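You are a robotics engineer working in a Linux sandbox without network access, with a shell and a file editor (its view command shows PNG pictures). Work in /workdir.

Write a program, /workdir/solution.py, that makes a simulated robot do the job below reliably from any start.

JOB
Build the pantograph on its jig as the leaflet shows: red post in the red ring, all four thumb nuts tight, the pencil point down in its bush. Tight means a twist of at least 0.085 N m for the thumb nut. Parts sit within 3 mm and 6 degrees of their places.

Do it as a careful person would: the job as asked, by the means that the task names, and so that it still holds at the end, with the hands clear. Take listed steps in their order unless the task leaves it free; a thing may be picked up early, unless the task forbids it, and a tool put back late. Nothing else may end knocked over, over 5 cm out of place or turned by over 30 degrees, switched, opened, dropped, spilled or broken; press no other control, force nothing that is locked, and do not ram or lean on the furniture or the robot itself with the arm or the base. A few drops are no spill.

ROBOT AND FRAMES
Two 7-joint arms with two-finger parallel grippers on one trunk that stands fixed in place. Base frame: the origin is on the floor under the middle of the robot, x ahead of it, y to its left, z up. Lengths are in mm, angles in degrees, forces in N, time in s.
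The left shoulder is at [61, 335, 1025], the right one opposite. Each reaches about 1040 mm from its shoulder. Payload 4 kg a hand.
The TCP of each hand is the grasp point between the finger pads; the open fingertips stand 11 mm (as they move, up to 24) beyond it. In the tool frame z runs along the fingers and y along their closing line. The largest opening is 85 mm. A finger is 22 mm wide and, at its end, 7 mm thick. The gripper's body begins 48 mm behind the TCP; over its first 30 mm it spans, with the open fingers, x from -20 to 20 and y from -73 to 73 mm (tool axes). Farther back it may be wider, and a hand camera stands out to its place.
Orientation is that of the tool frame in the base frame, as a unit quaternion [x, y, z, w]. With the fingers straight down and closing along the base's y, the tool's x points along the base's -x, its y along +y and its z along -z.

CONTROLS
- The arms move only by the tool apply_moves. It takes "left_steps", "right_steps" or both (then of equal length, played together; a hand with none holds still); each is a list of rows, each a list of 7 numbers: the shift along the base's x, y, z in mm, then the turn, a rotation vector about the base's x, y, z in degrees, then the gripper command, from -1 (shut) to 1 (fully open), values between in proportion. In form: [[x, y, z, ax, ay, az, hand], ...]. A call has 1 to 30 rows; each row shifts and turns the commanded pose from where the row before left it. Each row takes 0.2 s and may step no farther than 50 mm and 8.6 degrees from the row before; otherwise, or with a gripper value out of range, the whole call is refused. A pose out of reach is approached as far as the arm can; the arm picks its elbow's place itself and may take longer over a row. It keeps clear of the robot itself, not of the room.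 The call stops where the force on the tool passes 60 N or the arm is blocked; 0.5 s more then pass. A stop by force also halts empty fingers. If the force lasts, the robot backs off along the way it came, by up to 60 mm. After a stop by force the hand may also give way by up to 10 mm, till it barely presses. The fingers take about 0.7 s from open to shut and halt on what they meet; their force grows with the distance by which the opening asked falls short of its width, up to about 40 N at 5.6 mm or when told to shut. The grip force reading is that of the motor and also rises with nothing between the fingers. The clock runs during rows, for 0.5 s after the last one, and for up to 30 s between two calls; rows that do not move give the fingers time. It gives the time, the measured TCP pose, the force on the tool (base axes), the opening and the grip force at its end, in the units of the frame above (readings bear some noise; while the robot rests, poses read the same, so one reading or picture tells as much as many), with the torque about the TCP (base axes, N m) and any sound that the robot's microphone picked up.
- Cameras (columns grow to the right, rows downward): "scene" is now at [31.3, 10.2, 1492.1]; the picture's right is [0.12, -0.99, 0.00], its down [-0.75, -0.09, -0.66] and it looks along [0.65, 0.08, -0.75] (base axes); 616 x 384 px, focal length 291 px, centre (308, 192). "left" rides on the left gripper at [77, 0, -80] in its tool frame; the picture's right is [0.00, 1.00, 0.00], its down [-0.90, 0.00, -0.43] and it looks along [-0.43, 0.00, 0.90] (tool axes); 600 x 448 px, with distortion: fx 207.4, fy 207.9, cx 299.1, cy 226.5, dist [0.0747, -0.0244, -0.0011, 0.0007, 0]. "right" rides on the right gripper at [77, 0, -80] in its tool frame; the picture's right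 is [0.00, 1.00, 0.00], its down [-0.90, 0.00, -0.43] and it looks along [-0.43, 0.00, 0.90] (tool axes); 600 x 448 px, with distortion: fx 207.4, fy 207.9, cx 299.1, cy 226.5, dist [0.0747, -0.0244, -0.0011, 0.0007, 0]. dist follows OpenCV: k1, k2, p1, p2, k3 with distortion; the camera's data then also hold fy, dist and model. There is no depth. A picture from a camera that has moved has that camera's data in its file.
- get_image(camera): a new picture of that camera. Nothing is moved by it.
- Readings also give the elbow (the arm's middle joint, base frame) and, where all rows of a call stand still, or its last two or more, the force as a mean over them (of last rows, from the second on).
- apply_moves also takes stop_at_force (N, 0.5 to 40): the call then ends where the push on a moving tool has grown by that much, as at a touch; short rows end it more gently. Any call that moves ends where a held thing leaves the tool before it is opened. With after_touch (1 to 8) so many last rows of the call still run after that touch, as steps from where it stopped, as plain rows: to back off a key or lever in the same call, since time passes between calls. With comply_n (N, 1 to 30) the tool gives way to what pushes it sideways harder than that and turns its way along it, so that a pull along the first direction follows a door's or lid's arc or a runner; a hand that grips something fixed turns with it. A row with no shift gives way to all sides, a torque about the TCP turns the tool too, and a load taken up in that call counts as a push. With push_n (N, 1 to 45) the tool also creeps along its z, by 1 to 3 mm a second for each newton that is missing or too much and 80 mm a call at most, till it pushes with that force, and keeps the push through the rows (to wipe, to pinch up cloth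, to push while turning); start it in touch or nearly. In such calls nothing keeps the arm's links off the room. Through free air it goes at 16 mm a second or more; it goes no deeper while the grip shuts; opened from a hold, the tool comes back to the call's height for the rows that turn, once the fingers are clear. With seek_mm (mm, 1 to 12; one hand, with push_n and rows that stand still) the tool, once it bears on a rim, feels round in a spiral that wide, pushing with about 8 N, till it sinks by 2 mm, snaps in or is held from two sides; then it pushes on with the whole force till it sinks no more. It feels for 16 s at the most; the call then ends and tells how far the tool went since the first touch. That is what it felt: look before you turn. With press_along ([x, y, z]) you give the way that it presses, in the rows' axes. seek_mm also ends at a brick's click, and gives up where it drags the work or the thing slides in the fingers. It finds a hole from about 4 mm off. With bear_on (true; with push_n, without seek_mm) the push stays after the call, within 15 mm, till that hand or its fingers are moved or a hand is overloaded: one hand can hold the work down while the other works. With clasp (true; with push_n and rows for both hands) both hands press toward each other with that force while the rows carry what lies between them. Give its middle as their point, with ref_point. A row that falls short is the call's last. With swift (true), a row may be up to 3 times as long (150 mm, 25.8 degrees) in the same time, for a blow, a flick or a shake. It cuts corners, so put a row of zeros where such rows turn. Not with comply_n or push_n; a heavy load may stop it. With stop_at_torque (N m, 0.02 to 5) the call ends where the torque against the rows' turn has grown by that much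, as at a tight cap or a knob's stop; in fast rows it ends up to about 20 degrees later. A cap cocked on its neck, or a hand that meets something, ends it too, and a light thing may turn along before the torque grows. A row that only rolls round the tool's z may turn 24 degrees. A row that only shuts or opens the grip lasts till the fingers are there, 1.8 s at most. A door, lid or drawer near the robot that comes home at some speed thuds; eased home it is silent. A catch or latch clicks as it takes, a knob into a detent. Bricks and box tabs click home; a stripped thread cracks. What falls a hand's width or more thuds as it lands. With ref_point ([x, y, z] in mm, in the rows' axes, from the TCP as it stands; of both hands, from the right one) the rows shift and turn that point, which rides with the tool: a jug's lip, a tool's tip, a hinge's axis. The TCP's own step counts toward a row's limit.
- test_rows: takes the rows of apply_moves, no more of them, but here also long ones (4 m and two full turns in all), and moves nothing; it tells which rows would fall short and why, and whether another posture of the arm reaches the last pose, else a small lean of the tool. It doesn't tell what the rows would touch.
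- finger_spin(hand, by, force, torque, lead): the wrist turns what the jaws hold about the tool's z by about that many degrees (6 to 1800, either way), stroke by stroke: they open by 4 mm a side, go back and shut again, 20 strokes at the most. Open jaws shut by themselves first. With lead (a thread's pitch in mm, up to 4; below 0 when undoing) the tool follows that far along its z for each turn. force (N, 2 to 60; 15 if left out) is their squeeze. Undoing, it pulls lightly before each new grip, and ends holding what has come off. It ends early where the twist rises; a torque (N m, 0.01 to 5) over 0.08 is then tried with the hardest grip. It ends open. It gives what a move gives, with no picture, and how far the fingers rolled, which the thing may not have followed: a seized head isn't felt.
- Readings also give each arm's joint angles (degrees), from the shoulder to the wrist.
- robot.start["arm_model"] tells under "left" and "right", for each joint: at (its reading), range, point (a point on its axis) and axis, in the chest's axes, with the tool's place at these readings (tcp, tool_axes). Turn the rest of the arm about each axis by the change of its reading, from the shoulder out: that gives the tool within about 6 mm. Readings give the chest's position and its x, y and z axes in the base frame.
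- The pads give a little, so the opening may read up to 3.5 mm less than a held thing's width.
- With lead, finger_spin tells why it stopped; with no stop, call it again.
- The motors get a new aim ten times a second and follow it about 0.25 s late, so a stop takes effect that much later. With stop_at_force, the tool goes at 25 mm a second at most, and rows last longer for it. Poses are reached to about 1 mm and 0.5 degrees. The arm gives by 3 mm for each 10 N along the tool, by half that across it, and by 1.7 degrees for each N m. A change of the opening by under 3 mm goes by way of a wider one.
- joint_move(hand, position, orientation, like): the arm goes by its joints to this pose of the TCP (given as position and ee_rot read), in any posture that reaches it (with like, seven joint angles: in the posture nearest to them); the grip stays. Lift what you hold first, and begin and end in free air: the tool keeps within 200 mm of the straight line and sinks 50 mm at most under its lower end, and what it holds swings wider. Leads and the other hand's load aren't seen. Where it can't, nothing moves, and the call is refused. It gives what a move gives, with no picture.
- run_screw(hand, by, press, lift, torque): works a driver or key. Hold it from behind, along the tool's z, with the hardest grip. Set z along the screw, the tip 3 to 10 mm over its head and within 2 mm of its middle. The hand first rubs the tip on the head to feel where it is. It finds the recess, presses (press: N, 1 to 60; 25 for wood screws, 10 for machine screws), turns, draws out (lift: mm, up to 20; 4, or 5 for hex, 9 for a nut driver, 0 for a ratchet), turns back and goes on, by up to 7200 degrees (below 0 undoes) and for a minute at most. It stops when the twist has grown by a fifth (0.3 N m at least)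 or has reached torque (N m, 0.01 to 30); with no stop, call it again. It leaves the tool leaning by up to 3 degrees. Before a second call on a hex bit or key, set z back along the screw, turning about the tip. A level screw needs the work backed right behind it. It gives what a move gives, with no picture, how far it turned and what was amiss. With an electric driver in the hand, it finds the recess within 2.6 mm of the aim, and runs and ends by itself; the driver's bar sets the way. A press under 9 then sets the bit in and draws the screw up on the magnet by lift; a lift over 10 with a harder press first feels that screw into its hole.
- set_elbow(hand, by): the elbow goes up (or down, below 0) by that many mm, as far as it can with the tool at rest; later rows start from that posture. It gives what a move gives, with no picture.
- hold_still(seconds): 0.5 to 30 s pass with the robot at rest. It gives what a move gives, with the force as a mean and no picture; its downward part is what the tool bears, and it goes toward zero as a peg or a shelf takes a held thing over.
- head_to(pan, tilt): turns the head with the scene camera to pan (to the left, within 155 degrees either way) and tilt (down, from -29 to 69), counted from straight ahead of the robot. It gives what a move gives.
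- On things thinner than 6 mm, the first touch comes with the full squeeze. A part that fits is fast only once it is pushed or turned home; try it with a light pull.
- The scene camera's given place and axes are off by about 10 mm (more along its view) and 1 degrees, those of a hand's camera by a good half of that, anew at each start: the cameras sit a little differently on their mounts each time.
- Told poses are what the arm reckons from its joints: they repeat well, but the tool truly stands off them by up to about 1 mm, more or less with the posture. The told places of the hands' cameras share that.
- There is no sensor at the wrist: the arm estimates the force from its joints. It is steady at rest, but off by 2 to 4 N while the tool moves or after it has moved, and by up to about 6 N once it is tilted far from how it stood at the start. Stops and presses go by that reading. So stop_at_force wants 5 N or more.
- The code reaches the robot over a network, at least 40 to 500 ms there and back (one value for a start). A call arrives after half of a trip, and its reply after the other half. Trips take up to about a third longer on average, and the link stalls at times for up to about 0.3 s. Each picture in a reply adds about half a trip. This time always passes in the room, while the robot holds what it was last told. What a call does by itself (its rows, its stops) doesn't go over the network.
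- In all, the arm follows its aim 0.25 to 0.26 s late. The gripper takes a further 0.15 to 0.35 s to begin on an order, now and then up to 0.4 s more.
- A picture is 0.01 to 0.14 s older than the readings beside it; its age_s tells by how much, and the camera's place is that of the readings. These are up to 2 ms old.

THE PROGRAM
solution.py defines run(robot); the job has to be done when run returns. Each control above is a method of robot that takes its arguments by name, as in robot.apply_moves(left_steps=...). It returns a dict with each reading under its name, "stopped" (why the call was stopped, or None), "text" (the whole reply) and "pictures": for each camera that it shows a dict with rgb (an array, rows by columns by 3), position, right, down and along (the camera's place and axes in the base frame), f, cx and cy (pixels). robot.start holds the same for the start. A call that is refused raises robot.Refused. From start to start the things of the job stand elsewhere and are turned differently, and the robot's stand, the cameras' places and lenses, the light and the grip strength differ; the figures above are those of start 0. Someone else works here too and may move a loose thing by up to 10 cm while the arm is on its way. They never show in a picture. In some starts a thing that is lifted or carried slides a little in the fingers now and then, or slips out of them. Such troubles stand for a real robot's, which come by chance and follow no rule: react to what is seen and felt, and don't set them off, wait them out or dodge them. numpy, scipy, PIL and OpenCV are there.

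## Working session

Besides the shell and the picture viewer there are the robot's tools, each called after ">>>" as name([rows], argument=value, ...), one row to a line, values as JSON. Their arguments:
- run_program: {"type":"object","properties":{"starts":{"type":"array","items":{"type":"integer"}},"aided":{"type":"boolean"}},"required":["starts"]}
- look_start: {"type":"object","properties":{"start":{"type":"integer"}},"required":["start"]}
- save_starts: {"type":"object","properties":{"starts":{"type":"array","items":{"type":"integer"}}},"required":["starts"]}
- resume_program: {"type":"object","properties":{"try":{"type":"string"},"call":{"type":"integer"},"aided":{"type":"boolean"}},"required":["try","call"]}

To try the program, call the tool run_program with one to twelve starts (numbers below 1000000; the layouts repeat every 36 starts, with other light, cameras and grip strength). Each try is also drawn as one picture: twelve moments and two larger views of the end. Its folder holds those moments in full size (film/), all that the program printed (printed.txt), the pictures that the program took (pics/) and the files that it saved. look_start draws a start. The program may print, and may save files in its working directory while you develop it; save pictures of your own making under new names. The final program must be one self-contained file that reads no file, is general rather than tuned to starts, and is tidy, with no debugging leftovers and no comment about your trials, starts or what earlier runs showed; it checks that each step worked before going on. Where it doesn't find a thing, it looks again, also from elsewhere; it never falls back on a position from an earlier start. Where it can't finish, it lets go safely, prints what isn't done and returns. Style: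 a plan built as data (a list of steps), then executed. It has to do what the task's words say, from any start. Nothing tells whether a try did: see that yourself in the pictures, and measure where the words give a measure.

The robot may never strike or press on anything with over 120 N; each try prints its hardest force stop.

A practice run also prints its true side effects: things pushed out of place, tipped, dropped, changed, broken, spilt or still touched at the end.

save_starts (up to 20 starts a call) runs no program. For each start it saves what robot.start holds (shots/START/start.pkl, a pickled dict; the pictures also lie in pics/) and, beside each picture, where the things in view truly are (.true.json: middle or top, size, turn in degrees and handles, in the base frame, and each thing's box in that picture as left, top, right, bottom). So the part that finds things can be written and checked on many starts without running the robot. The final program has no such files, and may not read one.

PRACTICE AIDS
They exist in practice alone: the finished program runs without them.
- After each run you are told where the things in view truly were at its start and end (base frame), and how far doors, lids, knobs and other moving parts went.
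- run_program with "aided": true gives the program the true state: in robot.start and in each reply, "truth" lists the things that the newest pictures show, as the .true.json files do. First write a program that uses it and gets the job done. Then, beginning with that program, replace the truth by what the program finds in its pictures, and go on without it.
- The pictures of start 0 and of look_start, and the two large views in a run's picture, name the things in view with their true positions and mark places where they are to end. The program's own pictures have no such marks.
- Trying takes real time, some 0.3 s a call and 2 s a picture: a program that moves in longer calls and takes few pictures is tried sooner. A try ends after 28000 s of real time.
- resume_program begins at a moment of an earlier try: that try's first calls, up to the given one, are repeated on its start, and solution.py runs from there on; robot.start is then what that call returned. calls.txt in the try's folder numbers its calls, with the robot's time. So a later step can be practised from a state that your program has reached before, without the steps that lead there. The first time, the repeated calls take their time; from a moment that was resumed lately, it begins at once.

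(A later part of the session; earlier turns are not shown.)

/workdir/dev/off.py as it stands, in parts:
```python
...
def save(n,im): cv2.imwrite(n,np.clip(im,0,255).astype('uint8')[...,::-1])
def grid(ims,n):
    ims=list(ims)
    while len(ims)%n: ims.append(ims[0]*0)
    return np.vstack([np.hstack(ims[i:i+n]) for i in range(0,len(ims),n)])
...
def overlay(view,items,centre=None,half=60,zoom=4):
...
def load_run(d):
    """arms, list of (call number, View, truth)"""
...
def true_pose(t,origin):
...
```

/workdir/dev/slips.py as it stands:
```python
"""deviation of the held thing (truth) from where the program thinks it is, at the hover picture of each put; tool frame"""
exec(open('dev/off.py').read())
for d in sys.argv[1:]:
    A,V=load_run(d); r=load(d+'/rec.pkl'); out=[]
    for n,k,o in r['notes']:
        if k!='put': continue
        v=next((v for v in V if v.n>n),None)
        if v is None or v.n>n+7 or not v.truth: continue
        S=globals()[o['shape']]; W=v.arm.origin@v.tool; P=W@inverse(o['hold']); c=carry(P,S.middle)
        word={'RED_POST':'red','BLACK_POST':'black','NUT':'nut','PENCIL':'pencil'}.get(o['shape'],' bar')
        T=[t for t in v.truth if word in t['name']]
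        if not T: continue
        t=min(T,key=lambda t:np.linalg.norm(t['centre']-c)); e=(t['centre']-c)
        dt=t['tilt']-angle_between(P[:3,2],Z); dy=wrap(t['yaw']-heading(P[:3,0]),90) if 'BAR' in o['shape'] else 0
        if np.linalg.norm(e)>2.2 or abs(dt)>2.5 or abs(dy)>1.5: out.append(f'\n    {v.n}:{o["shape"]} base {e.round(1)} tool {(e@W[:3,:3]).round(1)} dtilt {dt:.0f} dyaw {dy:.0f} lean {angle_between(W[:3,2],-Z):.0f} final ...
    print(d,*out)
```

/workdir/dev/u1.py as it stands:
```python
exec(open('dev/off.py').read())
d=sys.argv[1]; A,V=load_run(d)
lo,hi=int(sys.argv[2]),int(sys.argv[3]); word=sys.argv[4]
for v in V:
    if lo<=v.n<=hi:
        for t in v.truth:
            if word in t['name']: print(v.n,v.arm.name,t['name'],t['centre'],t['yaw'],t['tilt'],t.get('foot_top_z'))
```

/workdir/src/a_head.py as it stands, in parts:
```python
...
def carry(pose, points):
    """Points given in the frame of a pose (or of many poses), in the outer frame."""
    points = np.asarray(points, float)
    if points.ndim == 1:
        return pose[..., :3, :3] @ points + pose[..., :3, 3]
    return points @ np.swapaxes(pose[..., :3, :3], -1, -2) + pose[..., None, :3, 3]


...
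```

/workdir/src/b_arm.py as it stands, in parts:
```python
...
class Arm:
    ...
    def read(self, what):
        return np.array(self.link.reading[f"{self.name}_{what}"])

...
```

>>> run_program(starts=[39,40,42,48,51,45], aided=true)

```text
start 39: the program ran to its end; ended at 663 s after 320 calls; force stops 0; side effects: none; picture: runs/019_start39/film.png
truly, at the start (base frame, mm): black post middle [677.0, -78.0, 752.0], turned 169.0 degrees; black post middle [738.0, -289.0, 758.0], turned -128.0 degrees; black post middle [686.0, -239.0, 758.0], turned 175.0 degrees; red tracer post middle [613.0, -292.0, 742.0], turned -171.0 degrees; plain long bar middle [696.0, 388.0, 752.0], turned -173.0 degrees; short bar middle [702.0, 342.0, 752.0], turned -173.0 degrees; short bar middle [708.0, 297.0, 752.0], turned -173.0 degrees; long bar with bush middle [698.0, 434.0, 759.0], turned -173.0 degrees; short yellow pencil middle [784.0, -145.0, 782.0], turned -96.0 degrees; thumb nut middle [589.0, -97.0, 761.0], turned -96.0 degrees; thumb nut middle [639.0, -103.0, 761.0], turned -96.0 degrees; thumb nut middle [689.0, -108.0, 761.0], turned -96.0 degrees; thumb nut middle [738.0, -113.0, 761.0], turned -96.0 degrees; fittings board middle [686.0, -133.0, 748.0], turned -96.0 degrees
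truly, at the end (base frame, mm): black post middle [684.0, 18.0, 762.0], turned -90.0 degrees; black post middle [684.0, 124.0, 762.0], turned 180.0 degrees; red tracer post middle [600.0, 71.0, 762.0], turned 177.0 degrees; plain long bar middle [684.0, 124.0, 766.0], turned 148.0 degrees; short bar middle [642.0, 45.0, 766.0], turned 147.0 degrees; short bar middle [642.0, 98.0, 772.0], turned -148.0 degrees; long bar with bush middle [684.0, 18.0, 779.0], turned -148.0 degrees; thumb nut middle [589.0, -97.0, 761.0], turned -96.0 degrees; thumb nut middle [639.0, -103.0, 761.0], turned -96.0 degrees; thumb nut middle [600.0, 71.0, 782.0], turned -77.0 degrees; bar rest middle [699.0, 365.0, 742.0], turned -83.0 degrees
[320] The pantograph is built.

start 40: the program ran to its end; ended at 675 s after 303 calls; force stops 0; side effects: none; picture: runs/019_start40/film.png
truly, at the start (base frame, mm): black post middle [555.0, -279.0, 758.0], turned -3.0 degrees; black post middle [666.0, -252.0, 758.0], turned -7.0 degrees; black post middle [704.0, -226.0, 758.0], turned 40.0 degrees; red tracer post middle [758.0, -260.0, 742.0], turned -169.0 degrees; plain long bar middle [615.0, 362.0, 752.0], turned -167.0 degrees; short bar middle [625.0, 317.0, 752.0], turned -167.0 degrees; short bar middle [636.0, 272.0, 752.0], turned -167.0 degrees; long bar with bush middle [612.0, 409.0, 759.0], turned -167.0 degrees; short yellow pencil middle [723.0, -138.0, 782.0], turned -90.0 degrees; thumb nut middle [524.0, -111.0, 761.0], turned -90.0 degrees; thumb nut middle [574.0, -111.0, 761.0], turned -90.0 degrees; thumb nut middle [624.0, -111.0, 761.0], turned -90.0 degrees; thumb nut middle [674.0, -111.0, 761.0], turned -90.0 degrees; fittings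 board middle [624.0, -136.0, 748.0], turned -90.0 degrees; bar rest middle [620.0, 340.0, 742.0], turned -77.0 degrees
truly, at the end (base frame, mm): black post middle [613.0, 124.0, 762.0], turned 0.0 degrees; black post middle [613.0, 19.0, 762.0], turned -90.0 degrees; red tracer post middle [529.0, 71.0, 762.0], turned -3.0 degrees; plain long bar middle [613.0, 124.0, 766.0], turned 148.0 degrees; short bar middle [571.0, 44.0, 766.0], turned 148.0 degrees; short bar middle [571.0, 98.0, 772.0], turned -148.0 degrees; long bar with bush middle [613.0, 19.0, 779.0], turned -148.0 degrees; short yellow pencil middle [528.0, -35.0, 795.0], turned -72.0 degrees; thumb nut middle [529.0, 71.0, 782.0], turned -73.0 degrees; thumb nut middle [574.0, -111.0, 761.0], turned -90.0 degrees; thumb nut middle [624.0, -111.0, 761.0], turned -90.0 degrees; thumb nut middle [674.0, -111.0, 761.0], turned -90.0 degrees; bar rest middle [620.0, 340.0, 742.0], turned -77.0 degrees; fittings board middle [624.0, -136.0, 748.0], turned -90.0 degrees
[303] The pantograph is built.

start 42: the program ran to its end; ended at 850 s after 375 calls; force stops 0; side effects: none; picture: runs/019_start42/film.png
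truly, at the start (base frame, mm): black post middle [743.0, -437.0, 758.0], turned -3.0 degrees; black post middle [686.0, -352.0, 742.0], turned -86.0 degrees; black post middle [621.0, 117.0, 758.0], turned -54.0 degrees; red tracer post middle [699.0, -362.0, 746.0], turned -38.0 degrees; plain long bar middle [672.0, 243.0, 752.0], turned -163.0 degrees; short bar middle [685.0, 199.0, 752.0], turned -163.0 degrees; short bar middle [698.0, 155.0, 752.0], turned -163.0 degrees; long bar with bush middle [667.0, 289.0, 759.0], turned -163.0 degrees; short yellow pencil middle [793.0, -279.0, 782.0], turned -90.0 degrees; thumb nut middle [595.0, -252.0, 761.0], turned -90.0 degrees; thumb nut middle [645.0, -252.0, 761.0], turned -90.0 degrees; thumb nut middle [695.0, -252.0, 761.0], turned -90.0 degrees; thumb nut middle [745.0, -252.0, 761.0], turned -90.0 degrees; fittings board middle [695.0, -277.0, 748.0], turned -90.0 degrees
truly, at the end (base frame, mm): black post middle [684.0, -17.0, 762.0], turned -180.0 degrees; black post middle [684.0, -123.0, 762.0], turned -180.0 degrees; red tracer post middle [600.0, -70.0, 762.0], turned -3.0 degrees; plain long bar middle [684.0, -17.0, 766.0], turned 148.0 degrees; short bar middle [641.0, -97.0, 766.0], turned 148.0 degrees; short bar middle [641.0, -44.0, 772.0], turned -148.0 degrees; long bar with bush middle [683.0, -123.0, 779.0], turned -148.0 degrees; short yellow pencil middle [598.0, -177.0, 795.0], turned -77.0 degrees; thumb nut middle [600.0, -70.0, 782.0], turned -74.0 degrees; thumb nut middle [645.0, -252.0, 761.0], turned -90.0 degrees; thumb nut middle [694.0, -252.0, 761.0], turned -90.0 degrees; thumb nut middle [745.0, -252.0, 761.0], turned -90.0 degrees; fittings board middle [694.0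, -277.0, 748.0], turned -90.0 degrees; bar rest middle [679.0, 221.0, 742.0], turned -73.0 degrees
[81] t the red post in the red ring: there is no room to grip the red post.
[375] The pantograph is built.

start 48: the program ran to its end; ended at 924 s after 411 calls; force stops 0; side effects: none; picture: runs/019_start48/film.png
truly, at the start (base frame, mm): black post middle [586.0, -302.0, 758.0], turned -130.0 degrees; black post middle [527.0, -290.0, 758.0], turned -176.0 degrees; black post middle [493.0, -80.0, 758.0], turned -73.0 degrees; red tracer post middle [706.0, -267.0, 742.0], turned 74.0 degrees; plain long bar middle [623.0, 311.0, 752.0], turned -165.0 degrees; short bar middle [635.0, 266.0, 752.0], turned -165.0 degrees; short bar middle [647.0, 222.0, 752.0], turned -165.0 degrees; long bar with bush middle [619.0, 357.0, 759.0], turned -165.0 degrees; short yellow pencil middle [723.0, -208.0, 782.0], turned -90.0 degrees; thumb nut middle [524.0, -181.0, 761.0], turned -90.0 degrees; thumb nut middle [574.0, -181.0, 761.0], turned -90.0 degrees; thumb nut middle [624.0, -181.0, 761.0], turned -90.0 degrees; thumb nut middle [674.0, -181.0, 761.0], turned -90.0 degrees; fittings board middle [624.0, -206.0, 748.0], turned -90.0 degrees; bar rest middle [629.0, 288.0, 742.0], turned -75.0 degrees
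truly, at the end (base frame, mm): black post middle [613.0, 53.0, 762.0], turned -90.0 degrees; black post middle [613.0, -53.0, 762.0], turned -90.0 degrees; red tracer post middle [529.0, 1.0, 762.0], turned 177.0 degrees; plain long bar middle [614.0, 53.0, 766.0], turned 148.0 degrees; short bar middle [571.0, -26.0, 766.0], turned 147.0 degrees; short bar middle [571.0, 27.0, 772.0], turned -148.0 degrees; long bar with bush middle [614.0, -52.0, 779.0], turned -148.0 degrees; thumb nut middle [524.0, -181.0, 761.0], turned -90.0 degrees; thumb nut middle [529.0, 1.0, 782.0], turned -67.0 degrees; bar rest middle [629.0, 288.0, 742.0], turned -75.0 degrees; fittings board middle [624.0, -206.0, 748.0], turned -90.0 degrees
[99]  to set the red post in the red ring: no loose red post is to be seen.
[142] post in the red ring: the red post is not rightly between the fingers.
[411] The pantograph is built.

start 51: the program ran to its end; ended at 919 s after 397 calls; force stops 0; side effects: none; picture: runs/019_start51/film.png
truly, at the start (base frame, mm): black post middle [616.0, -215.0, 742.0], turned 33.0 degrees; black post middle [722.0, -254.0, 758.0], turned 107.0 degrees; black post middle [532.0, -26.0, 758.0], turned -136.0 degrees; red tracer post middle [569.0, -228.0, 742.0], turned -2.0 degrees; plain long bar middle [649.0, 375.0, 752.0], turned -180.0 degrees; short bar middle [649.0, 329.0, 752.0], turned -180.0 degrees; short bar middle [649.0, 283.0, 752.0], turned -180.0 degrees; long bar with bush middle [613.0, 493.0, 745.0], turned 45.0 degrees; short yellow pencil middle [758.0, -102.0, 782.0], turned -90.0 degrees; thumb nut middle [559.0, -75.0, 761.0], turned -90.0 degrees; thumb nut middle [609.0, -75.0, 761.0],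 turned -90.0 degrees; thumb nut middle [659.0, -75.0, 761.0], turned -90.0 degrees; thumb nut middle [709.0, -75.0, 761.0], turned -90.0 degrees; bar rest middle [649.0, 352.0, 742.0], turned -90.0 degrees; fittings board middle [659.0, -100.0, 748.0], turned -90.0 degrees; leaflet middle [884.0, 142.0, 868.0], turned -90.0 degrees
truly, at the end (base frame, mm): black post middle [649.0, 160.0, 762.0], turned 90.0 degrees; black post middle [734.0, 107.0, 762.0], turned -180.0 degrees; black post middle [649.0, 54.0, 762.0], turned -180.0 degrees; red tracer post middle [564.0, 107.0, 762.0], turned 177.0 degrees; plain long bar middle [649.0, 160.0, 766.0], turned 148.0 degrees; short bar middle [607.0, 80.0, 766.0], turned 148.0 degrees; short bar middle [607.0, 133.0, 772.0], turned -148.0 degrees; long bar with bush middle [650.0, 54.0, 779.0], turned -148.0 degrees; short yellow pencil middle [564.0, 1.0, 795.0], turned -92.0 degrees; thumb nut middle [559.0, -75.0, 761.0], turned -90.0 degrees; thumb nut middle [564.0, 107.0, 782.0], turned -70.0 degrees; thumb nut middle [659.0, -75.0, 761.0], turned -90.0 degrees; thumb nut middle [709.0, -75.0, 761.0], turned -90.0 degrees; bar rest middle [649.0, 352.0, 742.0], turned -90.0 degrees
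[161] t a black post in the right pocket: no loose black post is to be seen.
[271]  held thing left the tool; the commanded pose is now the measured one.
[397] The pantograph is built.

start 45: the program ran to its end; ended at 850 s after 366 calls; force stops 0; side effects: none; picture: runs/019_start45/film.png
truly, at the start (base frame, mm): black post middle [567.0, -221.0, 758.0], turned 25.0 degrees; black post middle [697.0, -240.0, 758.0], turned -137.0 degrees; black post middle [654.0, -259.0, 758.0], turned -58.0 degrees; red tracer post middle [682.0, -70.0, 749.0], turned 64.0 degrees; plain long bar middle [685.0, 372.0, 752.0], turned 163.0 degrees; short bar middle [671.0, 328.0, 752.0], turned 163.0 degrees; short bar middle [658.0, 284.0, 752.0], turned 163.0 degrees; long bar with bush middle [706.0, 414.0, 759.0], turned 163.0 degrees; short yellow pencil middle [793.0, -138.0, 782.0], turned -90.0 degrees; thumb nut middle [594.0, -111.0, 761.0], turned -90.0 degrees; thumb nut middle [644.0, -111.0, 761.0], turned -90.0 degrees; thumb nut middle [694.0, -111.0, 761.0], turned -90.0 degrees; thumb nut middle [744.0, -111.0, 761.0], turned -90.0 degrees; bar rest middle [678.0, 350.0, 742.0], turned -107.0 degrees; fittings board middle [694.0, -136.0, 748.0], turned -90.0 degrees
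truly, at the end (base frame, mm): black post middle [684.0, 18.0, 762.0], turned 180.0 degrees; black post middle [684.0, 124.0, 762.0], turned -90.0 degrees; red tracer post middle [600.0, 71.0, 762.0], turned 87.0 degrees; plain long bar middle [684.0, 124.0, 766.0], turned 148.0 degrees; short bar middle [642.0, 97.0, 772.0], turned -148.0 degrees; short bar middle [642.0, 45.0, 766.0], turned 149.0 degrees; long bar with bush middle [685.0, 18.0, 779.0], turned -148.0 degrees; thumb nut middle [600.0, 71.0, 782.0], turned -78.0 degrees; thumb nut middle [644.0, -111.0, 761.0], turned -90.0 degrees; bar rest middle [678.0, 350.0, 742.0], turned -107.0 degrees
[71] t the red post in the red ring: there is no room to grip the red post.
[166] t the red post in the red ring: there is no room to grip the red post.
[366] The pantograph is built.
```

```bash
cd /workdir; for s in 39 40 42 48 51 45; do echo == $s; grep -E "EMPTY|OFFSET|TWIST|SEEK|PRINT|SURVEY|CLOSER" runs/019_start$s/log.txt | cut -c1-130 | awk '/EMPTY/{e=1;next} {printf "%s%s\n", (e?"E ":"  "), $0; e=0}' | sed 's/OFFSET//; s/\[.*//' | tr '\n' ';' ; echo; done; python3 dev/slips.py runs/019_*
```

```text
== 39
E  RED_POST inf fit 0.31 ;  SURVEY;  CLOSER BLACK_POST 0.52 ;   RED_POST 0.57 fit 0.58 ;E  BLACK_POST inf fit 0.21 ;   BLACK_POST 1.74 fit 0.65 ;   BLACK_POST 1.5 fit 0.68 ;E  BLACK_POST inf fit 0.34 ;     SEEK ;   BLACK_POST 1.89 fit 0.66 ;E  LONG_BAR inf fit 0.09 ;   LONG_BAR 0.86 fit 0.95 ;   SHORT_BAR 0.66 fit 0.9 ;E  SHORT_BAR inf fit 0.2 ;   SHORT_BAR 1.58 fit 0.77 ;   BUSH_BAR 1.94 fit 0.84 ;E  NUT inf fit 0.24 ;   NUT 0.61 fit 0.87 ;  TWIST 0.1;  TWIST 0.08;  TWIST 0.08;  TWIST 0.12;   NUT 0.66 fit 0.84 ;E  PENCIL inf fit 0.18 ;   PENCIL 1.62 fit 0.65 ;  PRINT The pantograph is built.;
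== 40
E  RED_POST inf fit 0.38 ;  SURVEY;   RED_POST 1.37 fit 0.62 ;E  BLACK_POST inf fit 0.37 ;   BLACK_POST 0.59 fit 0.72 ;   BLACK_POST 0.6 fit 0.73 ;E  BLACK_POST inf fit 0.38 ;   BLACK_POST 0.27 fit 0.75 ;E  LONG_BAR inf fit 0.18 ;     SEEK ;   LONG_BAR 0.7 fit 0.96 ;   SHORT_BAR 0.42 fit 0.92 ;E  SHORT_BAR inf fit 0.22 ;   SHORT_BAR 0.82 fit 0.8 ;   BUSH_BAR 0.57 fit 0.9 ;E  NUT 7.5 fit 0.42 ;   NUT 1.28 fit 0.88 ;  TWIST 0.07;  TWIST 0.15;   NUT 2.09 fit 0.93 ;E  PENCIL inf fit 0.19 ;   PENCIL 1.36 fit 0.71 ;  PRINT The pantograph is built.;
== 42
E  RED_POST inf fit 0.39 ;  SURVEY;  CLOSER RED_POST 0.55 ;  CLOSER BLACK_POST 0.51 ;  PRINT Trying to set the red post in the red ring: there is no room to grip the red post.;E  BLACK_POST inf fit 0.34 ;   BLACK_POST 0.46 fit 0.81 ;     SEEK ;   BLACK_POST 0.62 fit 0.79 ;E  BLACK_POST inf fit 0.28 ;   BLACK_POST 0.4 fit 0.76 ;   RED_POST inf fit 0.38 ;  SURVEY;  CLOSER RED_POST 0.46 ;   RED_POST 0.7 fit 0.73 ;E  LONG_BAR inf fit 0.07 ;   LONG_BAR 0.43 fit 0.96 ;   SHORT_BAR 0.92 fit 0.9 ;E  SHORT_BAR inf fit 0.16 ;   SHORT_BAR 0.97 fit 0.79 ;   BUSH_BAR 1.22 fit 0.92 ;E  NUT inf fit 0.27 ;   NUT 1.4 fit 0.97 ;  TWIST 0.1;  TWIST 0.08;  TWIST 0.12;   NUT 1.61 fit 0.89 ;E  PENCIL inf fit 0.18 ;   PENCIL 0.9 fit 0.72 ;  PRINT The pantograph is built.;
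== 48
E  RED_POST inf fit 0.35 ;  SURVEY;  CLOSER RED_POST 0.52 ;  CLOSER BLACK_POST 0.45 ;  CLOSER BLACK_POST 0.35 ;  CLOSER BLACK_POST 0.33 ;  PRINT Trying to set the red post in the red ring: no loose red post is to be seen.;   RED_POST inf fit 0.37 ;  SURVEY;  CLOSER RED_POST 0.54 ;  PRINT Trying to set the red post in the red ring: the red post is not rightly between the fingers.;   RED_POST inf fit 0.31 ;  SURVEY;  CLOSER RED_POST 0.53 ;   RED_POST 0.39 fit 0.55 ;E  BLACK_POST inf fit 0.31 ;   BLACK_POST 1.3 fit 0.73 ;   BLACK_POST 1.05 fit 0.64 ;E  BLACK_POST inf fit 0.32 ;   BLACK_POST 0.31 fit 0.69 ;E  LONG_BAR inf fit 0.24 ;   LONG_BAR 0.55 fit 0.95 ;   SHORT_BAR 0.8 fit 0.93 ;E  SHORT_BAR inf fit 0.15 ;   SHORT_BAR 1.26 fit 0.76 ;   BUSH_BAR 1.55 fit 0.88 ;E  NUT inf fit 0.28 ;   NUT 1.22 fit 0.9 ;  TWIST 0.14;   NUT 1.64 fit 0.89 ;E  PENCIL inf fit 0.17 ;   PENCIL 1.64 fit 0.71 ;  PRINT The pantograph is built.;
== 51
E  RED_POST inf fit 0.31 ;  SURVEY;  CLOSER RED_POST 0.56 ;  CLOSER BLACK_POST 0.43 ;     SEEK ;   RED_POST 0.84 fit 0.61 ;E  BLACK_POST inf fit 0.33 ;   BLACK_POST 0.58 fit 0.77 ;   BLACK_POST 0.87 fit 0.68 ;E  BLACK_POST inf fit 0.35 ;  PRINT Trying to set a black post in the right pocket: no loose black post is to be seen.;   BLACK_POST inf fit 0.35 ;  SURVEY;   BLACK_POST 0.4 fit 0.78 ;E  LONG_BAR inf fit 0.16 ;     SEEK ;   LONG_BAR 0.73 fit 0.95 ;   SHORT_BAR 0.93 fit 0.95 ;E  SHORT_BAR inf fit 0.26 ;   SHORT_BAR 0.77 fit 0.88 ;  PRINT Trying to lay the long bar with the bush on the far post and the right post: stopped in row 24 (left hand): the held thing l;   BUSH_BAR inf fit 0.19 ;  SURVEY;   BUSH_BAR 1.07 fit 0.94 ;E  NUT inf fit 0.28 ;   NUT 1.81 fit 0.9 ;  TWIST 0.08;  TWIST 0.1;  TWIST 0.15;   NUT 1.52 fit 0.89 ;E  PENCIL inf fit 0.15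 ;   PENCIL 1.62 fit 0.71 ;  PRINT The pantograph is built.;
== 45
E  RED_POST inf fit 0.38 ;  SURVEY;  CLOSER RED_POST 0.60 ;  PRINT Trying to set the red post in the red ring: there is no room to grip the red post.;E  BLACK_POST inf fit 0.34 ;     SEEK ;   BLACK_POST 0.69 fit 0.65 ;   BLACK_POST 0.35 fit 0.72 ;E  BLACK_POST inf fit 0.33 ;     SEEK ;   BLACK_POST 0.34 fit 0.78 ;   RED_POST inf fit 0.36 ;  SURVEY;  CLOSER RED_POST 0.53 ;  PRINT Trying to set the red post in the red ring: there is no room to grip the red post.;   RED_POST inf fit 0.35 ;  SURVEY;  CLOSER RED_POST 0.53 ;     SEEK ;   RED_POST 0.92 fit 0.59 ;E  LONG_BAR inf fit 0.17 ;   LONG_BAR 0.64 fit 0.95 ;   SHORT_BAR 0.88 fit 0.92 ;E  SHORT_BAR inf fit 0.18 ;   SHORT_BAR 0.93 fit 0.84 ;   BUSH_BAR 0.87 fit 0.87 ;E  NUT inf fit 0.24 ;   NUT 1.53 fit 0.9 ;  TWIST 0.12;  TWIST 0.16;   NUT 1.8 fit 0.95 ;E  PENCIL inf fit 0.18 ;   PENCIL 1.09 fit 0.67 ;  PRINT The pantograph is built.;
runs/019_start39 
    156:BLACK_POST base [-0.7  0.7  3. ] tool [ 0.1 -0.7 -3.1] dtilt 7 dyaw 0 lean 15 final True w 13.9 
    194:SHORT_BAR base [-1.7  1.7 -1.8] tool [-2.3 -0.5  1.8] dtilt -0 dyaw 0 lean 0 final True w 20.1 
    214:SHORT_BAR base [-2.3 -0.8 -2.3] tool [-2.4 -0.5  2.3] dtilt -0 dyaw 0 lean 0 final True w 20.1
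runs/019_start40 
    110:BLACK_POST base [1.2 0.2 2.3] tool [ 1.8 -0.2 -1.9] dtilt -0 dyaw 0 lean 15 final True w 14.0 
    168:LONG_BAR base [-1.   1.2 -2.9] tool [-1.5 -0.5  2.9] dtilt 3 dyaw 0 lean 0 final True w 20.4 
    205:SHORT_BAR base [-0.6  0.4 -2.1] tool [-0.3 -0.6  2.1] dtilt -0 dyaw 0 lean 0 final True w 19.9 
    222:BUSH_BAR base [-0.7 -0.5 -2.2] tool [-0.9  0.1  2.2] dtilt -0 dyaw 0 lean 0 final True w 19.9
runs/019_start42 
    134:BLACK_POST base [-0.9  0.7 -3.6] tool [ 1.2 -0.9  3.5] dtilt 8 dyaw 0 lean 8 final False w 14.3 
    199:RED_POST base [-0.   0.7 -1.5] tool [-0.4 -0.3  1.6] dtilt 11 dyaw 0 lean 8 final False w 14.0
runs/019_start45 
    123:BLACK_POST base [ 1.7 -1.   1. ] tool [ 1.8  1.1 -0.8] dtilt 1 dyaw 0 lean 7 final True w 14.1 
    210:RED_POST base [ 0.5 -0.3 -0.5] tool [-0.6  0.5  0.1] dtilt 4 dyaw 0 lean 45 final True w 14.1 
    234:LONG_BAR base [-1.3  1.1 -1.5] tool [-1.7 -0.3  1.5] dtilt 1 dyaw -0 lean 0 final True w 20.5 
    270:SHORT_BAR base [-1.6 -1.1 -2.3] tool [-2.   0.1  2.3] dtilt -0 dyaw 0 lean 0 final True w 20.0 
    357:PENCIL base [ 1.5 -0.7 -2.2] tool [0.3 1.4 2.4] dtilt -0 dyaw 0 lean 15 final True w 7.3
runs/019_start48 
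    186:RED_POST base [ 0.1 -2.3 -0.6] tool [-1.4  1.8  0.8] dtilt 7 dyaw 0 lean 8 final False w 22.1 
    283:LONG_BAR base [-1.5  1.1 -1.7] tool [-1.8 -0.2  1.7] dtilt -0 dyaw -0 lean 0 final True w 20.4 
    299:SHORT_BAR base [-1.9  0.8 -3.7] tool [-2.   0.4  3.7] dtilt 2 dyaw 0 lean 0 final True w 20.1 
    335:BUSH_BAR base [-1.8 -1.2 -2.4] tool [-2.1  0.1  2.4] dtilt -0 dyaw -0 lean 0 final True w 20.1
runs/019_start51 
    94:RED_POST base [ 0.5  0.1 -2.3] tool [1.6 0.5 1.6] dtilt 11 dyaw 0 lean 45 final True w 14.0 
    116:BLACK_POST base [ 1.1 -0.8 -1.8] tool [-0.  -0.8  2.1] dtilt 1 dyaw 0 lean 30 final True w 14.0 
    218:LONG_BAR base [-0.8 -0.   0.8] tool [-0.7  0.5 -0.8] dtilt 3 dyaw -0 lean 0 final True w 20.0 
    277:BUSH_BAR base [  8.4 -39.1 -80.5] tool [ 2.3 31.5 84.1] dtilt -15 dyaw -8 lean 15 final True w 85.2 
    329:NUT base [ 2.2  1.2 -0.1] tool [2.4 0.7 0.1] dtilt 1 dyaw 0 lean 0 final True w 20.8 
    388:PENCIL base [ 2.2  0.8 -0.6] tool [2.2 0.4 0.8] dtilt -0 dyaw 0 lean 7 final True w 7.6
```

```bash
cd /workdir && grep -vE "^  #" runs/019_start48/log.txt | head -70 | cut -c1-200
```

```text
TASK 0 find the jig 
   felt True [14.98 44.96 23.6 ]
CAL left [529.9    0.13 753.2 ] -0.0617290328692601 [ 1.05  1.93  6.91  0.71 -0.25  0.62] [0.97 1.   1.03]
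   felt True [ 14.98 -45.    24.13]
CAL right [528.57   1.02 752.8 ] -0.1807257637583051 [ 3.52 -8.64  4.64 -0.09  0.49  0.38] [1.01 0.99 1.  ]
TASK 1 set the red post in the red ring 
EMPTY
OFFSET RED_POST inf fit 0.35 [ 0.26 -0.05 -7.73  0.82 -1.32  0.11]
SURVEY
CLOSER RED_POST 0.52 [ 177.4 -268.1  -13.9] tilt 90
CLOSER BLACK_POST 0.45 [ 37.4 320.8  -5.8] tilt 54
CLOSER BLACK_POST 0.35 [ 45.1 284.7  -2.5] tilt 86
CLOSER BLACK_POST 0.33 [ 61.9 225.9  -3. ] tilt 74
  SEEN BOARD 0.64 [  95.8 -206.9   -8. ] tilt 0
  SEEN LONG_BAR 0.95 [ 94.4 309.7  -0.3] tilt 0
  SEEN BUSH_BAR 0.95 [ 90.4 356.1   6.8] tilt 0
  SEEN SHORT_BAR 0.93 [105.9 264.8  -0.2] tilt 0
  SEEN SHORT_BAR 0.92 [117.6 220.5  -0.2] tilt 0
  SEEN REST 0.49 [ 99.2 290.4 -10. ] tilt 0
  SEEN NUT 0.74 [  -4.9 -182.5    8.1] tilt 0
  SEEN NUT 0.73 [  95.5 -182.1    8.1] tilt 0
  SEEN NUT 0.73 [ 145.9 -182.     8.1] tilt 0
  SEEN NUT 0.70 [  45.5 -182.     8.1] tilt 0
  SEEN PENCIL 0.69 [ 194.4 -209.3   32.5] tilt 3
  SEEN BLACK_POST 0.61 [  -1.5 -290.     4.8] tilt 0
  SEEN BLACK_POST 0.52 [-35.2 -80.9   4.8] tilt 0
  SEEN BLACK_POST 0.51 [  57.9 -302.2    4.7] tilt 0
PRINT Trying to set the red post in the red ring: no loose red post is to be seen.
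TASK 1 set the red post in the red ring AGAIN
OFFSET RED_POST inf fit 0.37 [-0.2  -0.07 -8.05 -0.39  0.63  0.47]
SURVEY
CLOSER RED_POST 0.54 [ 177.3 -267.4  -12.5] tilt 90
  SEEN BOARD 0.66 [  95.6 -207.1   -8. ] tilt 0
  SEEN LONG_BAR 0.94 [ 94.4 309.6  -0.1] tilt 0
  SEEN BUSH_BAR 0.94 [ 90.4 356.2   7. ] tilt 0
  SEEN SHORT_BAR 0.94 [105.8 265.1   0. ] tilt 0
  SEEN SHORT_BAR 0.94 [117.5 220.6  -0. ] tilt 0
  SEEN REST 0.52 [ 99.1 290.4  -9.8] tilt 0
  SEEN NUT 0.74 [  96.1 -181.9    8.1] tilt 0
  SEEN NUT 0.73 [ 145.7 -182.     8.1] tilt 0
  SEEN NUT 0.70 [  45.7 -181.9    8.1] tilt 0
  SEEN NUT 0.69 [  -4.6 -181.9    8.1] tilt 0
  SEEN PENCIL 0.78 [ 194.4 -209.    30.5] tilt 3
  SEEN BLACK_POST 0.57 [  -1.8 -289.9    4.7] tilt 0
  SEEN BLACK_POST 0.54 [  58.  -302.8    4.8] tilt 0
  SEEN RED_POST 0.38 [ 180.4 -264.5    4.8] tilt 34
  SEEN BLACK_POST 0.53 [-35.5 -80.7   4.7] tilt 0
PICK RED_POST 0.38 [ 180.4 -264.5    4.8] tilt 34 right cost 4.3 w14 final True tool [ 167.94 -266.83   21.84] -> [-8.75  0.   28.14] lean 33>8
   FIT confirm 0.36 37.0 [ 0.32  2.14 -0.  ] [ 0.    0.   -0.96]
   felt False [ 168.25 -264.47   21.84]
PRINT Trying to set the red post in the red ring: the red post is not rightly between the fingers.
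TASK 1 set the red post in the red ring AGAIN
OFFSET RED_POST inf fit 0.31 [ 0.46 -0.21 -7.25  0.35 -1.76 -0.1 ]
SURVEY
CLOSER RED_POST 0.53 [ 177.1 -267.5  -11.9] tilt 90
  SEEN BOARD 0.67 [  95.9 -206.9   -8. ] tilt 0
  SEEN LONG_BAR 0.97 [ 94.5 309.7   0.3] tilt 0
  SEEN BUSH_BAR 0.92 [ 90.4 356.1   7.4] tilt 0
  SEEN SHORT_BAR 0.96 [117.6 220.7   0.3] tilt 0
  SEEN SHORT_BAR 0.95 [106.1 264.9   0.3] tilt 0
  SEEN REST 0.50 [ 99.3 290.3  -9.5] tilt 0
  SEEN NUT 0.72 [  45.5 -182.     8.1] tilt 0
  SEEN NUT 0.72 [  96.1 -181.6    8.1] tilt 0
  SEEN NUT 0.71 [ 146.  -182.     8.1] tilt 0
  SEEN NUT 0.70 [  -4.5 -181.9    8.1] tilt 0
  SEEN PENCIL 0.70 [ 194.4 -208.9   30.5] tilt 3
  SEEN BLACK_POST 0.58 [  58.3 -302.9    4.7] tilt 0
  SEEN BLACK_POST 0.57 [  -1.8 -290.     4.8] tilt 0
  SEEN RED_POST 0.50 [ 177.6 -266.7  -10.1] tilt 83
  SEEN BLACK_POST 0.51 [-35.  -80.4   4.7] tilt 0
```

```bash
cd /workdir && grep -vE "^  #" runs/019_start51/log.txt | head -120 | cut -c1-200; cat dev/off.py
```

```text
TASK 0 find the jig 
   felt True [15.   45.03 24.24]
CAL left [564.14 107.14 752.9 ] 0.17676883651500974 [-5.55  1.11 -2.64 -0.17  0.18 -0.03] [0.98 0.99 1.03]
   felt True [ 14.96 -44.96  25.41]
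CAL right [562.15 107.29 752.79] 0.12857593156452 [  2.49   0.39 -18.3   -0.02  -0.58  -0.3 ] [0.97 1.   1.03]
TASK 1 set the red post in the red ring 
EMPTY
OFFSET RED_POST inf fit 0.31 [0.15 0.01 7.91 1.98 1.82 0.13]
SURVEY
CLOSER RED_POST 0.56 [   4.5 -333.6   -8.2] tilt 78
CLOSER BLACK_POST 0.43 [ -32.  -132.8    4.3] tilt 0
  SEEN BOARD 0.69 [  94.6 -206.8   -8. ] tilt 0
  SEEN LONG_BAR 0.96 [ 85.7 268.   -0.8] tilt 0
  SEEN BUSH_BAR 0.95 [ 49.3 386.4  -7.8] tilt 0
  SEEN SHORT_BAR 0.95 [ 85.5 222.   -1. ] tilt 0
  SEEN SHORT_BAR 0.95 [ 85.5 175.9  -1. ] tilt 0
  SEEN REST 0.43 [ 85.4 241.3 -11.1] tilt 0
  SEEN NUT 0.81 [  44.8 -182.6    8.1] tilt 0
  SEEN NUT 0.81 [  95.1 -182.5    8.1] tilt 0
  SEEN NUT 0.81 [ 144.9 -181.8    8.1] tilt 0
  SEEN NUT 0.71 [  -5.  -182.7    8.1] tilt 0
  SEEN PENCIL 0.86 [ 193.6 -208.6   30.4] tilt 3
  SEEN RED_POST 0.54 [   4.1 -333.5  -10.3] tilt 79
  SEEN BLACK_POST 0.55 [  51.2 -320.6  -11. ] tilt 90
  SEEN BLACK_POST 0.53 [ 157.4 -360.5    4.7] tilt 0
PICK RED_POST 0.54 [   4.1 -333.5  -10.3] tilt 79 left cost 3.6 w14 final True tool [   3.73 -319.86    9.84] -> [ 0.   17.19 25.96] lean 34>45
   FIT confirm 0.44 65.0 [-0.05  0.36 -0.  ] [0.   0.   0.05]
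   felt False [   3.62 -319.45    9.82]
PUT RED_POST 0.54 [   4.  -333.2  -10.3] tilt 79 left cost 3.6 w14 final True tool [   3.67 -319.49    9.84] -> [ 0.   17.19 25.96] lean 34>45
   felt True [ 0.04 17.16 35.  ]
   SEEK [ 0.31 15.06 28.3 ]
OFFSET RED_POST 0.84 fit 0.61 [-0.47 -1.44 -0.08 -1.68  0.97 -0.8 ]
TASK 2 set a black post in the far pocket 
EMPTY
OFFSET BLACK_POST inf fit 0.33 [ 0.32 -0.2  -7.56 -0.07  0.11  0.45]
PICK BLACK_POST 0.53 [ 157.4 -360.5    4.7] tilt 0 right cost 2.0 w14 final True tool [ 154.67 -351.17   23.85] -> [159.87   0.    27.86] lean 30>30
   FIT confirm 0.64 62.0 [ 1.08 -1.16 -0.  ] [-0.    0.    0.67]
   felt False [ 155.6  -352.4    23.81]
PUT BLACK_POST 0.53 [ 158.4 -361.7    4.7] tilt 0 right cost 2.0 w14 final True tool [ 155.64 -352.37   23.85] -> [159.87   0.    27.86] lean 30>30
   felt False [159.87   0.02  27.41]
OFFSET BLACK_POST 0.58 fit 0.77 [ 0.05  0.51 -0.32  0.12  0.09  1.83]
TASK 3 set a black post in the left pocket 
PICK BLACK_POST 0.55 [  51.2 -320.6  -11. ] tilt 90 right cost 7.2 w14 final False tool [  48.85 -323.56   10.21] -> [ 85.12 -95.4   28.2 ] lean 0>0
   FIT confirm 0.23 63.0 [-0.37  0.85 -0.  ] [0.  0.  2.4]
   FIT confirm 0.44 65.0 [-0.25 -0.62 -0.  ] [ 0.    0.   -3.65]
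   felt False [  48.43 -324.01   10.19]
PUT BLACK_POST 0.55 [  51.  -321.3  -11. ] tilt 90 right cost 7.2 w14 final False tool [  48.42 -324.02   10.21] -> [ 85.12 -95.4   28.2 ] lean 0>0
   felt False [ 85.09 -95.39  27.75]
PICK BLACK_POST 0.55 [ 85.1 -91.6   7. ] tilt 90 left cost 3.9 w14 final True tool [ 85.12 -79.03  26.67] -> [84.8  72.67 26.36] lean 45>45
   FIT confirm 0.81 62.0 [-0.47  1.19 -0.  ] [0.   0.   0.13]
   felt False [ 84.62 -77.87  26.71]
PUT BLACK_POST 0.55 [ 84.7 -90.5   7. ] tilt 90 left cost 3.9 w14 final True tool [ 84.63 -77.84  26.66] -> [84.8  72.67 26.36] lean 45>45
   felt False [84.79 72.71 25.86]
OFFSET BLACK_POST 0.87 fit 0.68 [ 0.51 -0.06 -0.26 -0.18  0.79 -0.83]
TASK 4 set a black post in the right pocket 
EMPTY
OFFSET BLACK_POST inf fit 0.35 [-0.15 -0.06 -7.88  0.2   1.31  0.06]
PRINT Trying to set a black post in the right pocket: no loose black post is to be seen.
TASK 4 set a black post in the right pocket AGAIN
OFFSET BLACK_POST inf fit 0.35 [ 0.14 -0.39 -7.44 -0.45  0.23  0.52]
SURVEY
  SEEN BOARD 0.64 [  94.9 -206.8   -8. ] tilt 0
  SEEN BUSH_BAR 0.93 [ 49.  386.3  -7.9] tilt 0
  SEEN LONG_BAR 0.93 [ 85.7 268.6  -1.7] tilt 0
  SEEN SHORT_BAR 0.92 [ 85.5 222.4  -1.9] tilt 0
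  SEEN SHORT_BAR 0.92 [ 85.4 176.3  -1.9] tilt 0
  SEEN REST 0.45 [ 85.7 242.1 -12.1] tilt 0
  SEEN NUT 0.78 [ 145.4 -181.6    8.1] tilt 0
  SEEN NUT 0.78 [  45.  -181.9    8.1] tilt 0
  SEEN NUT 0.76 [  95.3 -181.5    8.1] tilt 0
  SEEN NUT 0.75 [  -5.  -181.8    8.1] tilt 0
  SEEN PENCIL 0.77 [ 194.1 -208.7   32.3] tilt 4
  SEEN BLACK_POST 0.46 [ -31.5 -133.     4.7] tilt 0
PICK BLACK_POST 0.46 [ -31.5 -133.     4.7] tilt 0 right cost 0.4 w14 final True tool [ -34.   -135.63   23.29] -> [ 81.21 -53.    27.3 ] lean 7>8
   FIT confirm 0.36 39.0 [ 0.25  0.39 -0.  ] [ 0.   -0.   -1.79]
   felt False [ -33.87 -135.16   23.27]
PUT BLACK_POST 0.46 [ -31.3 -132.6    4.7] tilt 0 right cost 0.4 w14 final True tool [ -33.83 -135.17   23.29] -> [ 81.21 -53.    27.3 ] lean 7>8
   felt False [ 81.22 -53.    26.79]
OFFSET BLACK_POST 0.4 fit 0.78 [-0.05  0.44 -0.16  0.3  -0.14  1.82]
TASK 5 lay the plain long bar on the pivot, the left post and the far post 
EMPTY
OFFSET LONG_BAR inf fit 0.16 [-0.38 -0.67 17.68  0.18  0.69 -0.21]
PICK LONG_BAR 0.93 [ 85.7 268.6  -1.7] tilt 0 left cost 0.0 w20 final True tool [ 90.66 268.58  12.43] -> [89.04 50.35 27.11] lean 0>0
   FIT confirm 0.89 104.0 [ 0.54 -0.96  0.02] [-0.    0.    0.06]
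   felt False [ 91.22 267.63  12.49]
PUT LONG_BAR 0.93 [ 86.2 267.6  -1.7] tilt 0 left cost 0.0 w20 final True tool [ 91.2  267.62  12.45] -> [89.04 50.35 27.11] lean 0>0
   felt True [89.08 50.36 32.  ]
   SEEK [89.22 50.18 26.7 ]
OFFSET LONG_BAR 0.73 fit 0.95 [-0.23  0.31  0.43 -0.06 -0.03  0.27]
TASK 6 lay a short bar on the red post and the right post 
PICK SHORT_BAR 0.92 [ 85.5 222.4  -1.9] tilt 0 left cost 0.0 w20 final True tool [ 90.49 222.42  17.25] -> [ 46.64 -29.15  32.11] lean 0>0
   FIT confirm 0.88 64.0 [ 0.8  -0.76  0.01] [-0.    0.    0.03]
   felt False [ 91.31 221.65  17.31]
PUT SHORT_BAR 0.92 [ 86.3 221.7  -1.8] tilt 0 left cost 0.0 w20 final True tool [ 91.29 221.67  17.26] -> [ 46.64 -29.15  32.11] lean 0>0
   felt False [ 46.6  -29.2   31.66]
OFFSET SHORT_BAR 0.93 fit 0.95 [-0.88  0.14  0.24 -0.17  0.15  0.09]
TASK 7 lay a short bar on the red post and the left post 
EMPTY
OFFSET SHORT_BAR inf fit 0.26 [-0.22 -0.85  3.14 -0.9  -2.32  0.26]
PICK SHORT_BAR 0.92 [ 85.4 176.3  -1.9] tilt 0 left cost 0.1 w20 final True tool [ 90.44 176.28  17.26] -> [46.64 29.15 38.11] lean 0>0
   FIT confirm 0.88 64.0 [-0.   -0.8   0.01] [0.   0.   0.01]
   felt False [ 90.47 175.43  17.27]
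PUT SHORT_BAR 0.92 [ 85.4 175.5  -1.8] tilt 0 left cost 0.1 w20 final True tool [ 90.44 175.48  17.27] -> [46.64 29.15 38.11] lean 0>0
   felt False [46.63 29.19 37.63]
OFFSET SHORT_BAR 0.77 fit 0.88 [ 0.05  0.66  0.36 -0.05 -0.05  0.33]
TASK 8 lay the long bar with the bush on the far post and the right post 
PICK BUSH_BAR 0.93 [ 49.  386.3  -7.9] tilt 0 left cost 1.1 w20 final True tool [ 70.17 407.6    7.22] -> [ 59.36 -68.9   41.11] lean 0>0
   FIT confirm 0.86 104.0 [-0.98 -2.38 -0.01] [ 0.   -0.    0.11]
   felt False [ 69.11 405.27   7.19]
PUT BUSH_BAR 0.93 [ 48.1 383.9  -7.9] tilt 0 left cost 1.1 w20 final True tool [ 69.15 405.26   7.21] -> [ 59.36 -68.9   41.11] lean 0>0
PRINT Trying to lay the long bar with the bush on the far post and the right post: stopped in row 24 (left hand): the held thing left the tool; the commanded pose is now the measured one.
TASK 8 lay the long bar with the bush on the far post and the right post AGAIN
OFFSET BUSH_BAR inf fit 0.19 [-0.94  0.64  7.53  0.51 -0.39 -0.01]
SURVEY
  SEEN BOARD 0.69 [  94.7 -206.7   -8. ] tilt 0
  SEEN BUSH_BAR 0.82 [100.7  27.   26. ] tilt 0
  SEEN REST 0.61 [ 85.4 248.6 -10.9] tilt 0
  SEEN NUT 0.81 [ 144.9 -181.6    8.1] tilt 0
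  SEEN NUT 0.80 [  44.6 -181.3    8.1] tilt 0
  SEEN NUT 0.79 [  94.8 -181.4    8.1] tilt 0
"""offline helpers: exec the src files"""
import glob, pickle, sys, os, time
exec(''.join(open(f).read() for f in sorted(glob.glob('/workdir/src/*.py'))))
np.set_printoptions(precision=2,suppress=True,linewidth=180)
CAMERA = frame([77, 0, -80], turn(-Y * 25.5) @ turn(Z * 90))
def load(f): return pickle.load(open(f,'rb'))
def save(n,im): cv2.imwrite(n,np.clip(im,0,255).astype('uint8')[...,::-1])
def grid(ims,n):
    ims=list(ims)
    while len(ims)%n: ims.append(ims[0]*0)
    return np.vstack([np.hstack(ims[i:i+n]) for i in range(0,len(ims),n)])
class FakeRobot:
    class Refused(Exception): pass
    def __init__(s,start): s.start=start
def arms_of(start):
    link=Link(FakeRobot(start)); return {h:Arm(link,h) for h in ('left','right')}
def vec(p): return np.r_[p[:3,3],turn_of(p[:3,:3])]
def overlay(view,items,centre=None,half=60,zoom=4):
    im=view.picture['rgb']
    c=np.array([300,224]) if centre is None else view.project(np.array(centre,float)).round().astype(int)
    hx,hy=(300,224) if centre is None else (half,half)
    M=np.array([[zoom,0,-zoom*(c[0]-hx)],[0,zoom,-zoom*(c[1]-hy)]],float)
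    im=cv2.warpAffine(im,M,(2*hx*zoom,2*hy*zoom),flags=cv2.INTER_CUBIC)
    for model,pose in items:
        for tone,pts,_,_ in model.contours(carry(inverse(pose),view.pose[:3,3])):
            if not len(pts): continue
            px=view.project(carry(pose,pts)); ok=view.shows(px)
            for p,o in zip(px@M[:,:2].T+M[:,2],ok): cv2.circle(im,tuple(p.round().astype(int)),1 if zoom>2 else 0,(0,255,255) if o else (255,0,255),-1)
    return im
def load_run(d):
    """arms, list of (call number, View, truth)"""
    r=load(f'{d}/rec.pkl'); A=arms_of(r['start']); out=[]
    for h,(o,c,*w) in (r.get('extra') or {}).items():
        A[h].move_origin(o); A[h].camera_error=c
        if w: A[h].white=w[0]
    for n,(k,kw,L) in enumerate(r['rec'],1):
        if 'left_position' in L: A['left'].link.reading=L
        elif k=='get_image':
            h=kw['camera']; p=dict(L['pictures'][h]); p['rgb']=cv2.imread(f'{d}/p{n:04d}_{h}.png')[...,::-1].copy()
            v=View(A[h],p); v.n=n; v.truth=L.get('truth'); v.reading_tool=v.tool=A[h].pose; out.append(v)
    return A,out
def true_pose(t,origin):
    n=t['name']; c=np.array(t['centre'],float); y=t['yaw']; tilt=t['tilt']
    if 'post' in n: S=RED_POST if 'red' in n else BLACK_POST; R=turn(Z*y)@turn(-X*tilt)
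    elif 'bar rest' in n: S=REST; R=turn(Z*(y+90))
    elif 'bar' in n: S=BUSH_BAR if 'bush' in n else LONG_BAR if 'long' in n else SHORT_BAR; R=turn(Z*y)
    elif 'nut' in n: S=NUT; R=turn(Z*y)@turn(-X*tilt)
    elif 'pencil' in n: S=PENCIL; R=turn(Z*y)@turn(-X*tilt*(tilt>10))
    elif 'board' in n: S=BOARD; R=turn(Z*(y+90)); c[2]=745
    else: return None,None
    return S,inverse(origin)@frame(c-R@S.middle,R)
def survey_run(s):
    A,V=load_run(f'runs/014_start{s}'); V=V[1:]
    for h in A: balance(A[h],[v for v in V if v.arm is A[h]][:6])
    T={(t['name'],tuple(t['centre'])):t for v in V for t in v.truth}
    return A,V,list(T.values())
STARTS=(3,6,9,15,19,20,24,28)
NAMES={v:k for k,v in list(globals().items()) if isinstance(v,Shape)}
def compare(th,T,origin):
    best=None
    for t in T:
        S,P=true_pose(t,origin)
        if S is None: continue
        d=th.middle-carry(P,S.middle)
        if best is None or np.linalg.norm(d)<np.linalg.norm(best[0]): best=(d,S,P,t)
    d,S,P,t=best
    ax=angle_between(th.pose[:3,2],P[:3,2]); per=90 if S in(BLACK_POST,RED_POST) else 360 if S is BUSH_BAR else 180
    yaw=wrap(heading((P[:3,:3].T@th.pose[:3,:3])[:,0]),per) if S not in(NUT,PENCIL) else 0
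    return d,ax,yaw,S,t
```

```bash
cd /workdir && grep -nE "CLOSER|pic|SURVEY|PICK" runs/019_start48/log.txt | sed -n 14,90p | cut -c1-60 | tr '\n' ';' ; echo; grep -nE "CLOSER|pic|SURVEY|PICK" runs/019_start51/log.txt | sed -n 14,42p | cut -c1-60 | tr '\n' ';'; python3 dev/u1.py runs/019_start48 50 190 red | uniq -f1 | head -20
```

```text
50:  #43 pic right;52:  #45 pic right;54:SURVEY;56:  #47 pic right;58:  #49 pic right;60:  #51 pic right;62:  #53 pic right;64:  #55 pic right;66:  #57 pic right;69:  #60 pic left;71:  #62 pic left;73:  #64 pic left;75:  #66 pic left;76:CLOSER RED_POST 0.52 [ 177.4 -268.1  -13.9] tilt 90;79:  #69 pic right;82:  #72 pic right;84:  #74 pic right;85:CLOSER BLACK_POST 0.45 [ 37.4 320.8  -5.8] tilt 54;89:  #78 pic left;92:  #81 pic left;94:  #83 pic left;95:CLOSER BLACK_POST 0.35 [ 45.1 284.7  -2.5] tilt 86;98:  #86 pic left;101:  #89 pic left;103:  #91 pic left;104:CLOSER BLACK_POST 0.33 [ 61.9 225.9  -3. ] tilt 74;107:  #94 pic left;110:  #97 pic left;112:  #99 pic left;133:  #104 pic left;135:  #106 pic left;137:SURVEY;139:  #108 pic left;141:  #110 pic left;143:  #112 pic left;145:  #114 pic left;148:  #117 pic right;150:  #119 pic right;152:  #121 pic right;154:  #123 pic right;156:  #125 pic right;158:  #127 pic right;159:CLOSER RED_POST 0.54 [ 177.3 -267.4  -12.5] tilt 90;161:  #129 pic right;164:  #132 pic right;166:  #134 pic right;182:PICK RED_POST 0.38 [ 180.4 -264.5    4.8] tilt 34 right ;186:  #138 pic right;198:  #146 pic right;200:  #148 pic right;202:SURVEY;205:  #151 pic right;207:  #153 pic right;209:  #155 pic right;211:  #157 pic right;213:  #159 pic right;215:  #161 pic right;218:  #164 pic left;220:  #166 pic left;222:  #168 pic left;224:  #170 pic left;225:CLOSER RED_POST 0.53 [ 177.1 -267.5  -11.9] tilt 90;228:  #173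 pic right;230:  #175 pic right;232:  #177 pic right;248:PICK RED_POST 0.50 [ 177.6 -266.7  -10.1] tilt 83 right ;251:  #180 pic right;260:  #186 pic right;266:PICK RED_POST 0.50 [12.1 58.4  7. ] tilt 90 left cost 5.;269:  #193 pic left;278:  #199 pic left;286:  #206 pic left;290:  #210 pic left;296:  #213 pic left;298:  #215 pic left;300:PICK BLACK_POST 0.57 [  -1.8 -290.     4.8] tilt 0 right;303:  #218 pic right;
50:  #43 pic right;52:  #45 pic right;54:SURVEY;56:  #47 pic right;58:  #49 pic right;60:  #51 pic right;62:  #53 pic right;64:  #55 pic right;66:  #57 pic right;69:  #60 pic left;71:  #62 pic left;73:  #64 pic left;75:  #66 pic left;76:CLOSER RED_POST 0.56 [   4.5 -333.6   -8.2] tilt 78;79:  #69 pic right;81:  #71 pic right;83:  #73 pic right;84:CLOSER BLACK_POST 0.43 [ -32.  -132.8    4.3] tilt 0;87:  #76 pic right;91:  #80 pic right;93:  #82 pic right;108:PICK RED_POST 0.54 [   4.1 -333.5  -10.3] tilt 79 left c;113:  #87 pic left;123:  #94 pic left;132:  #101 pic left;134:  #103 pic left;139:  #105 pic left;141:  #107 pic left;143:PICK BLACK_POST 0.53 [ 157.4 -360.5    4.7] tilt 0 right;51 right red tracer post [706.0, -267.0, 742.0] 74.0 90 [735.0, 749.0]
60 left red tracer post [706.0, -267.0, 742.0] 74.0 90 [735.0, 749.0]
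69 right red tracer post [706.0, -267.0, 742.0] 74.0 90 [735.0, 749.0]
78 left red tracer post [706.0, -267.0, 742.0] 74.0 90 [735.0, 749.0]
117 right red tracer post [706.0, -267.0, 742.0] 74.0 90 [735.0, 749.0]
164 left red tracer post [706.0, -267.0, 742.0] 74.0 90 [735.0, 749.0]
173 right red tracer post [706.0, -267.0, 742.0] 74.0 90 [735.0, 749.0]
186 right red tracer post [541.0, 57.0, 767.0] -5.0 97 [757.0, 777.0]
```

```bash
cd /workdir && cat > dev/w1.py <<'E'
exec(open('dev/off.py').read())
d=sys.argv[1]; A,V=load_run(d); ns=eval(sys.argv[2]); word=sys.argv[3]
c=eval(sys.argv[4]) if len(sys.argv)>4 else None
ims=[]
for v in V:
    if v.n in ns:
        ts=[true_pose(t,v.arm.origin) for t in v.truth if word in t['name']]
        if c is not None: ts=sorted(ts,key=lambda sp:np.linalg.norm(sp[1][:3,3]-c))[:1]
        S,P=ts[0]; m=carry(P,S.middle)
        im=overlay(v,[],m,half=45,zoom=4); cv2.putText(im,str(v.n),(5,20),0,.7,(255,0,0),2); ims.append(im)
save('m.png',grid(ims,4))
E
python3 dev/w1.py runs/019_start48 "(55,57,69,72,74,129,132,134,173,175,177,180)" red
```

```text
(no output)
```

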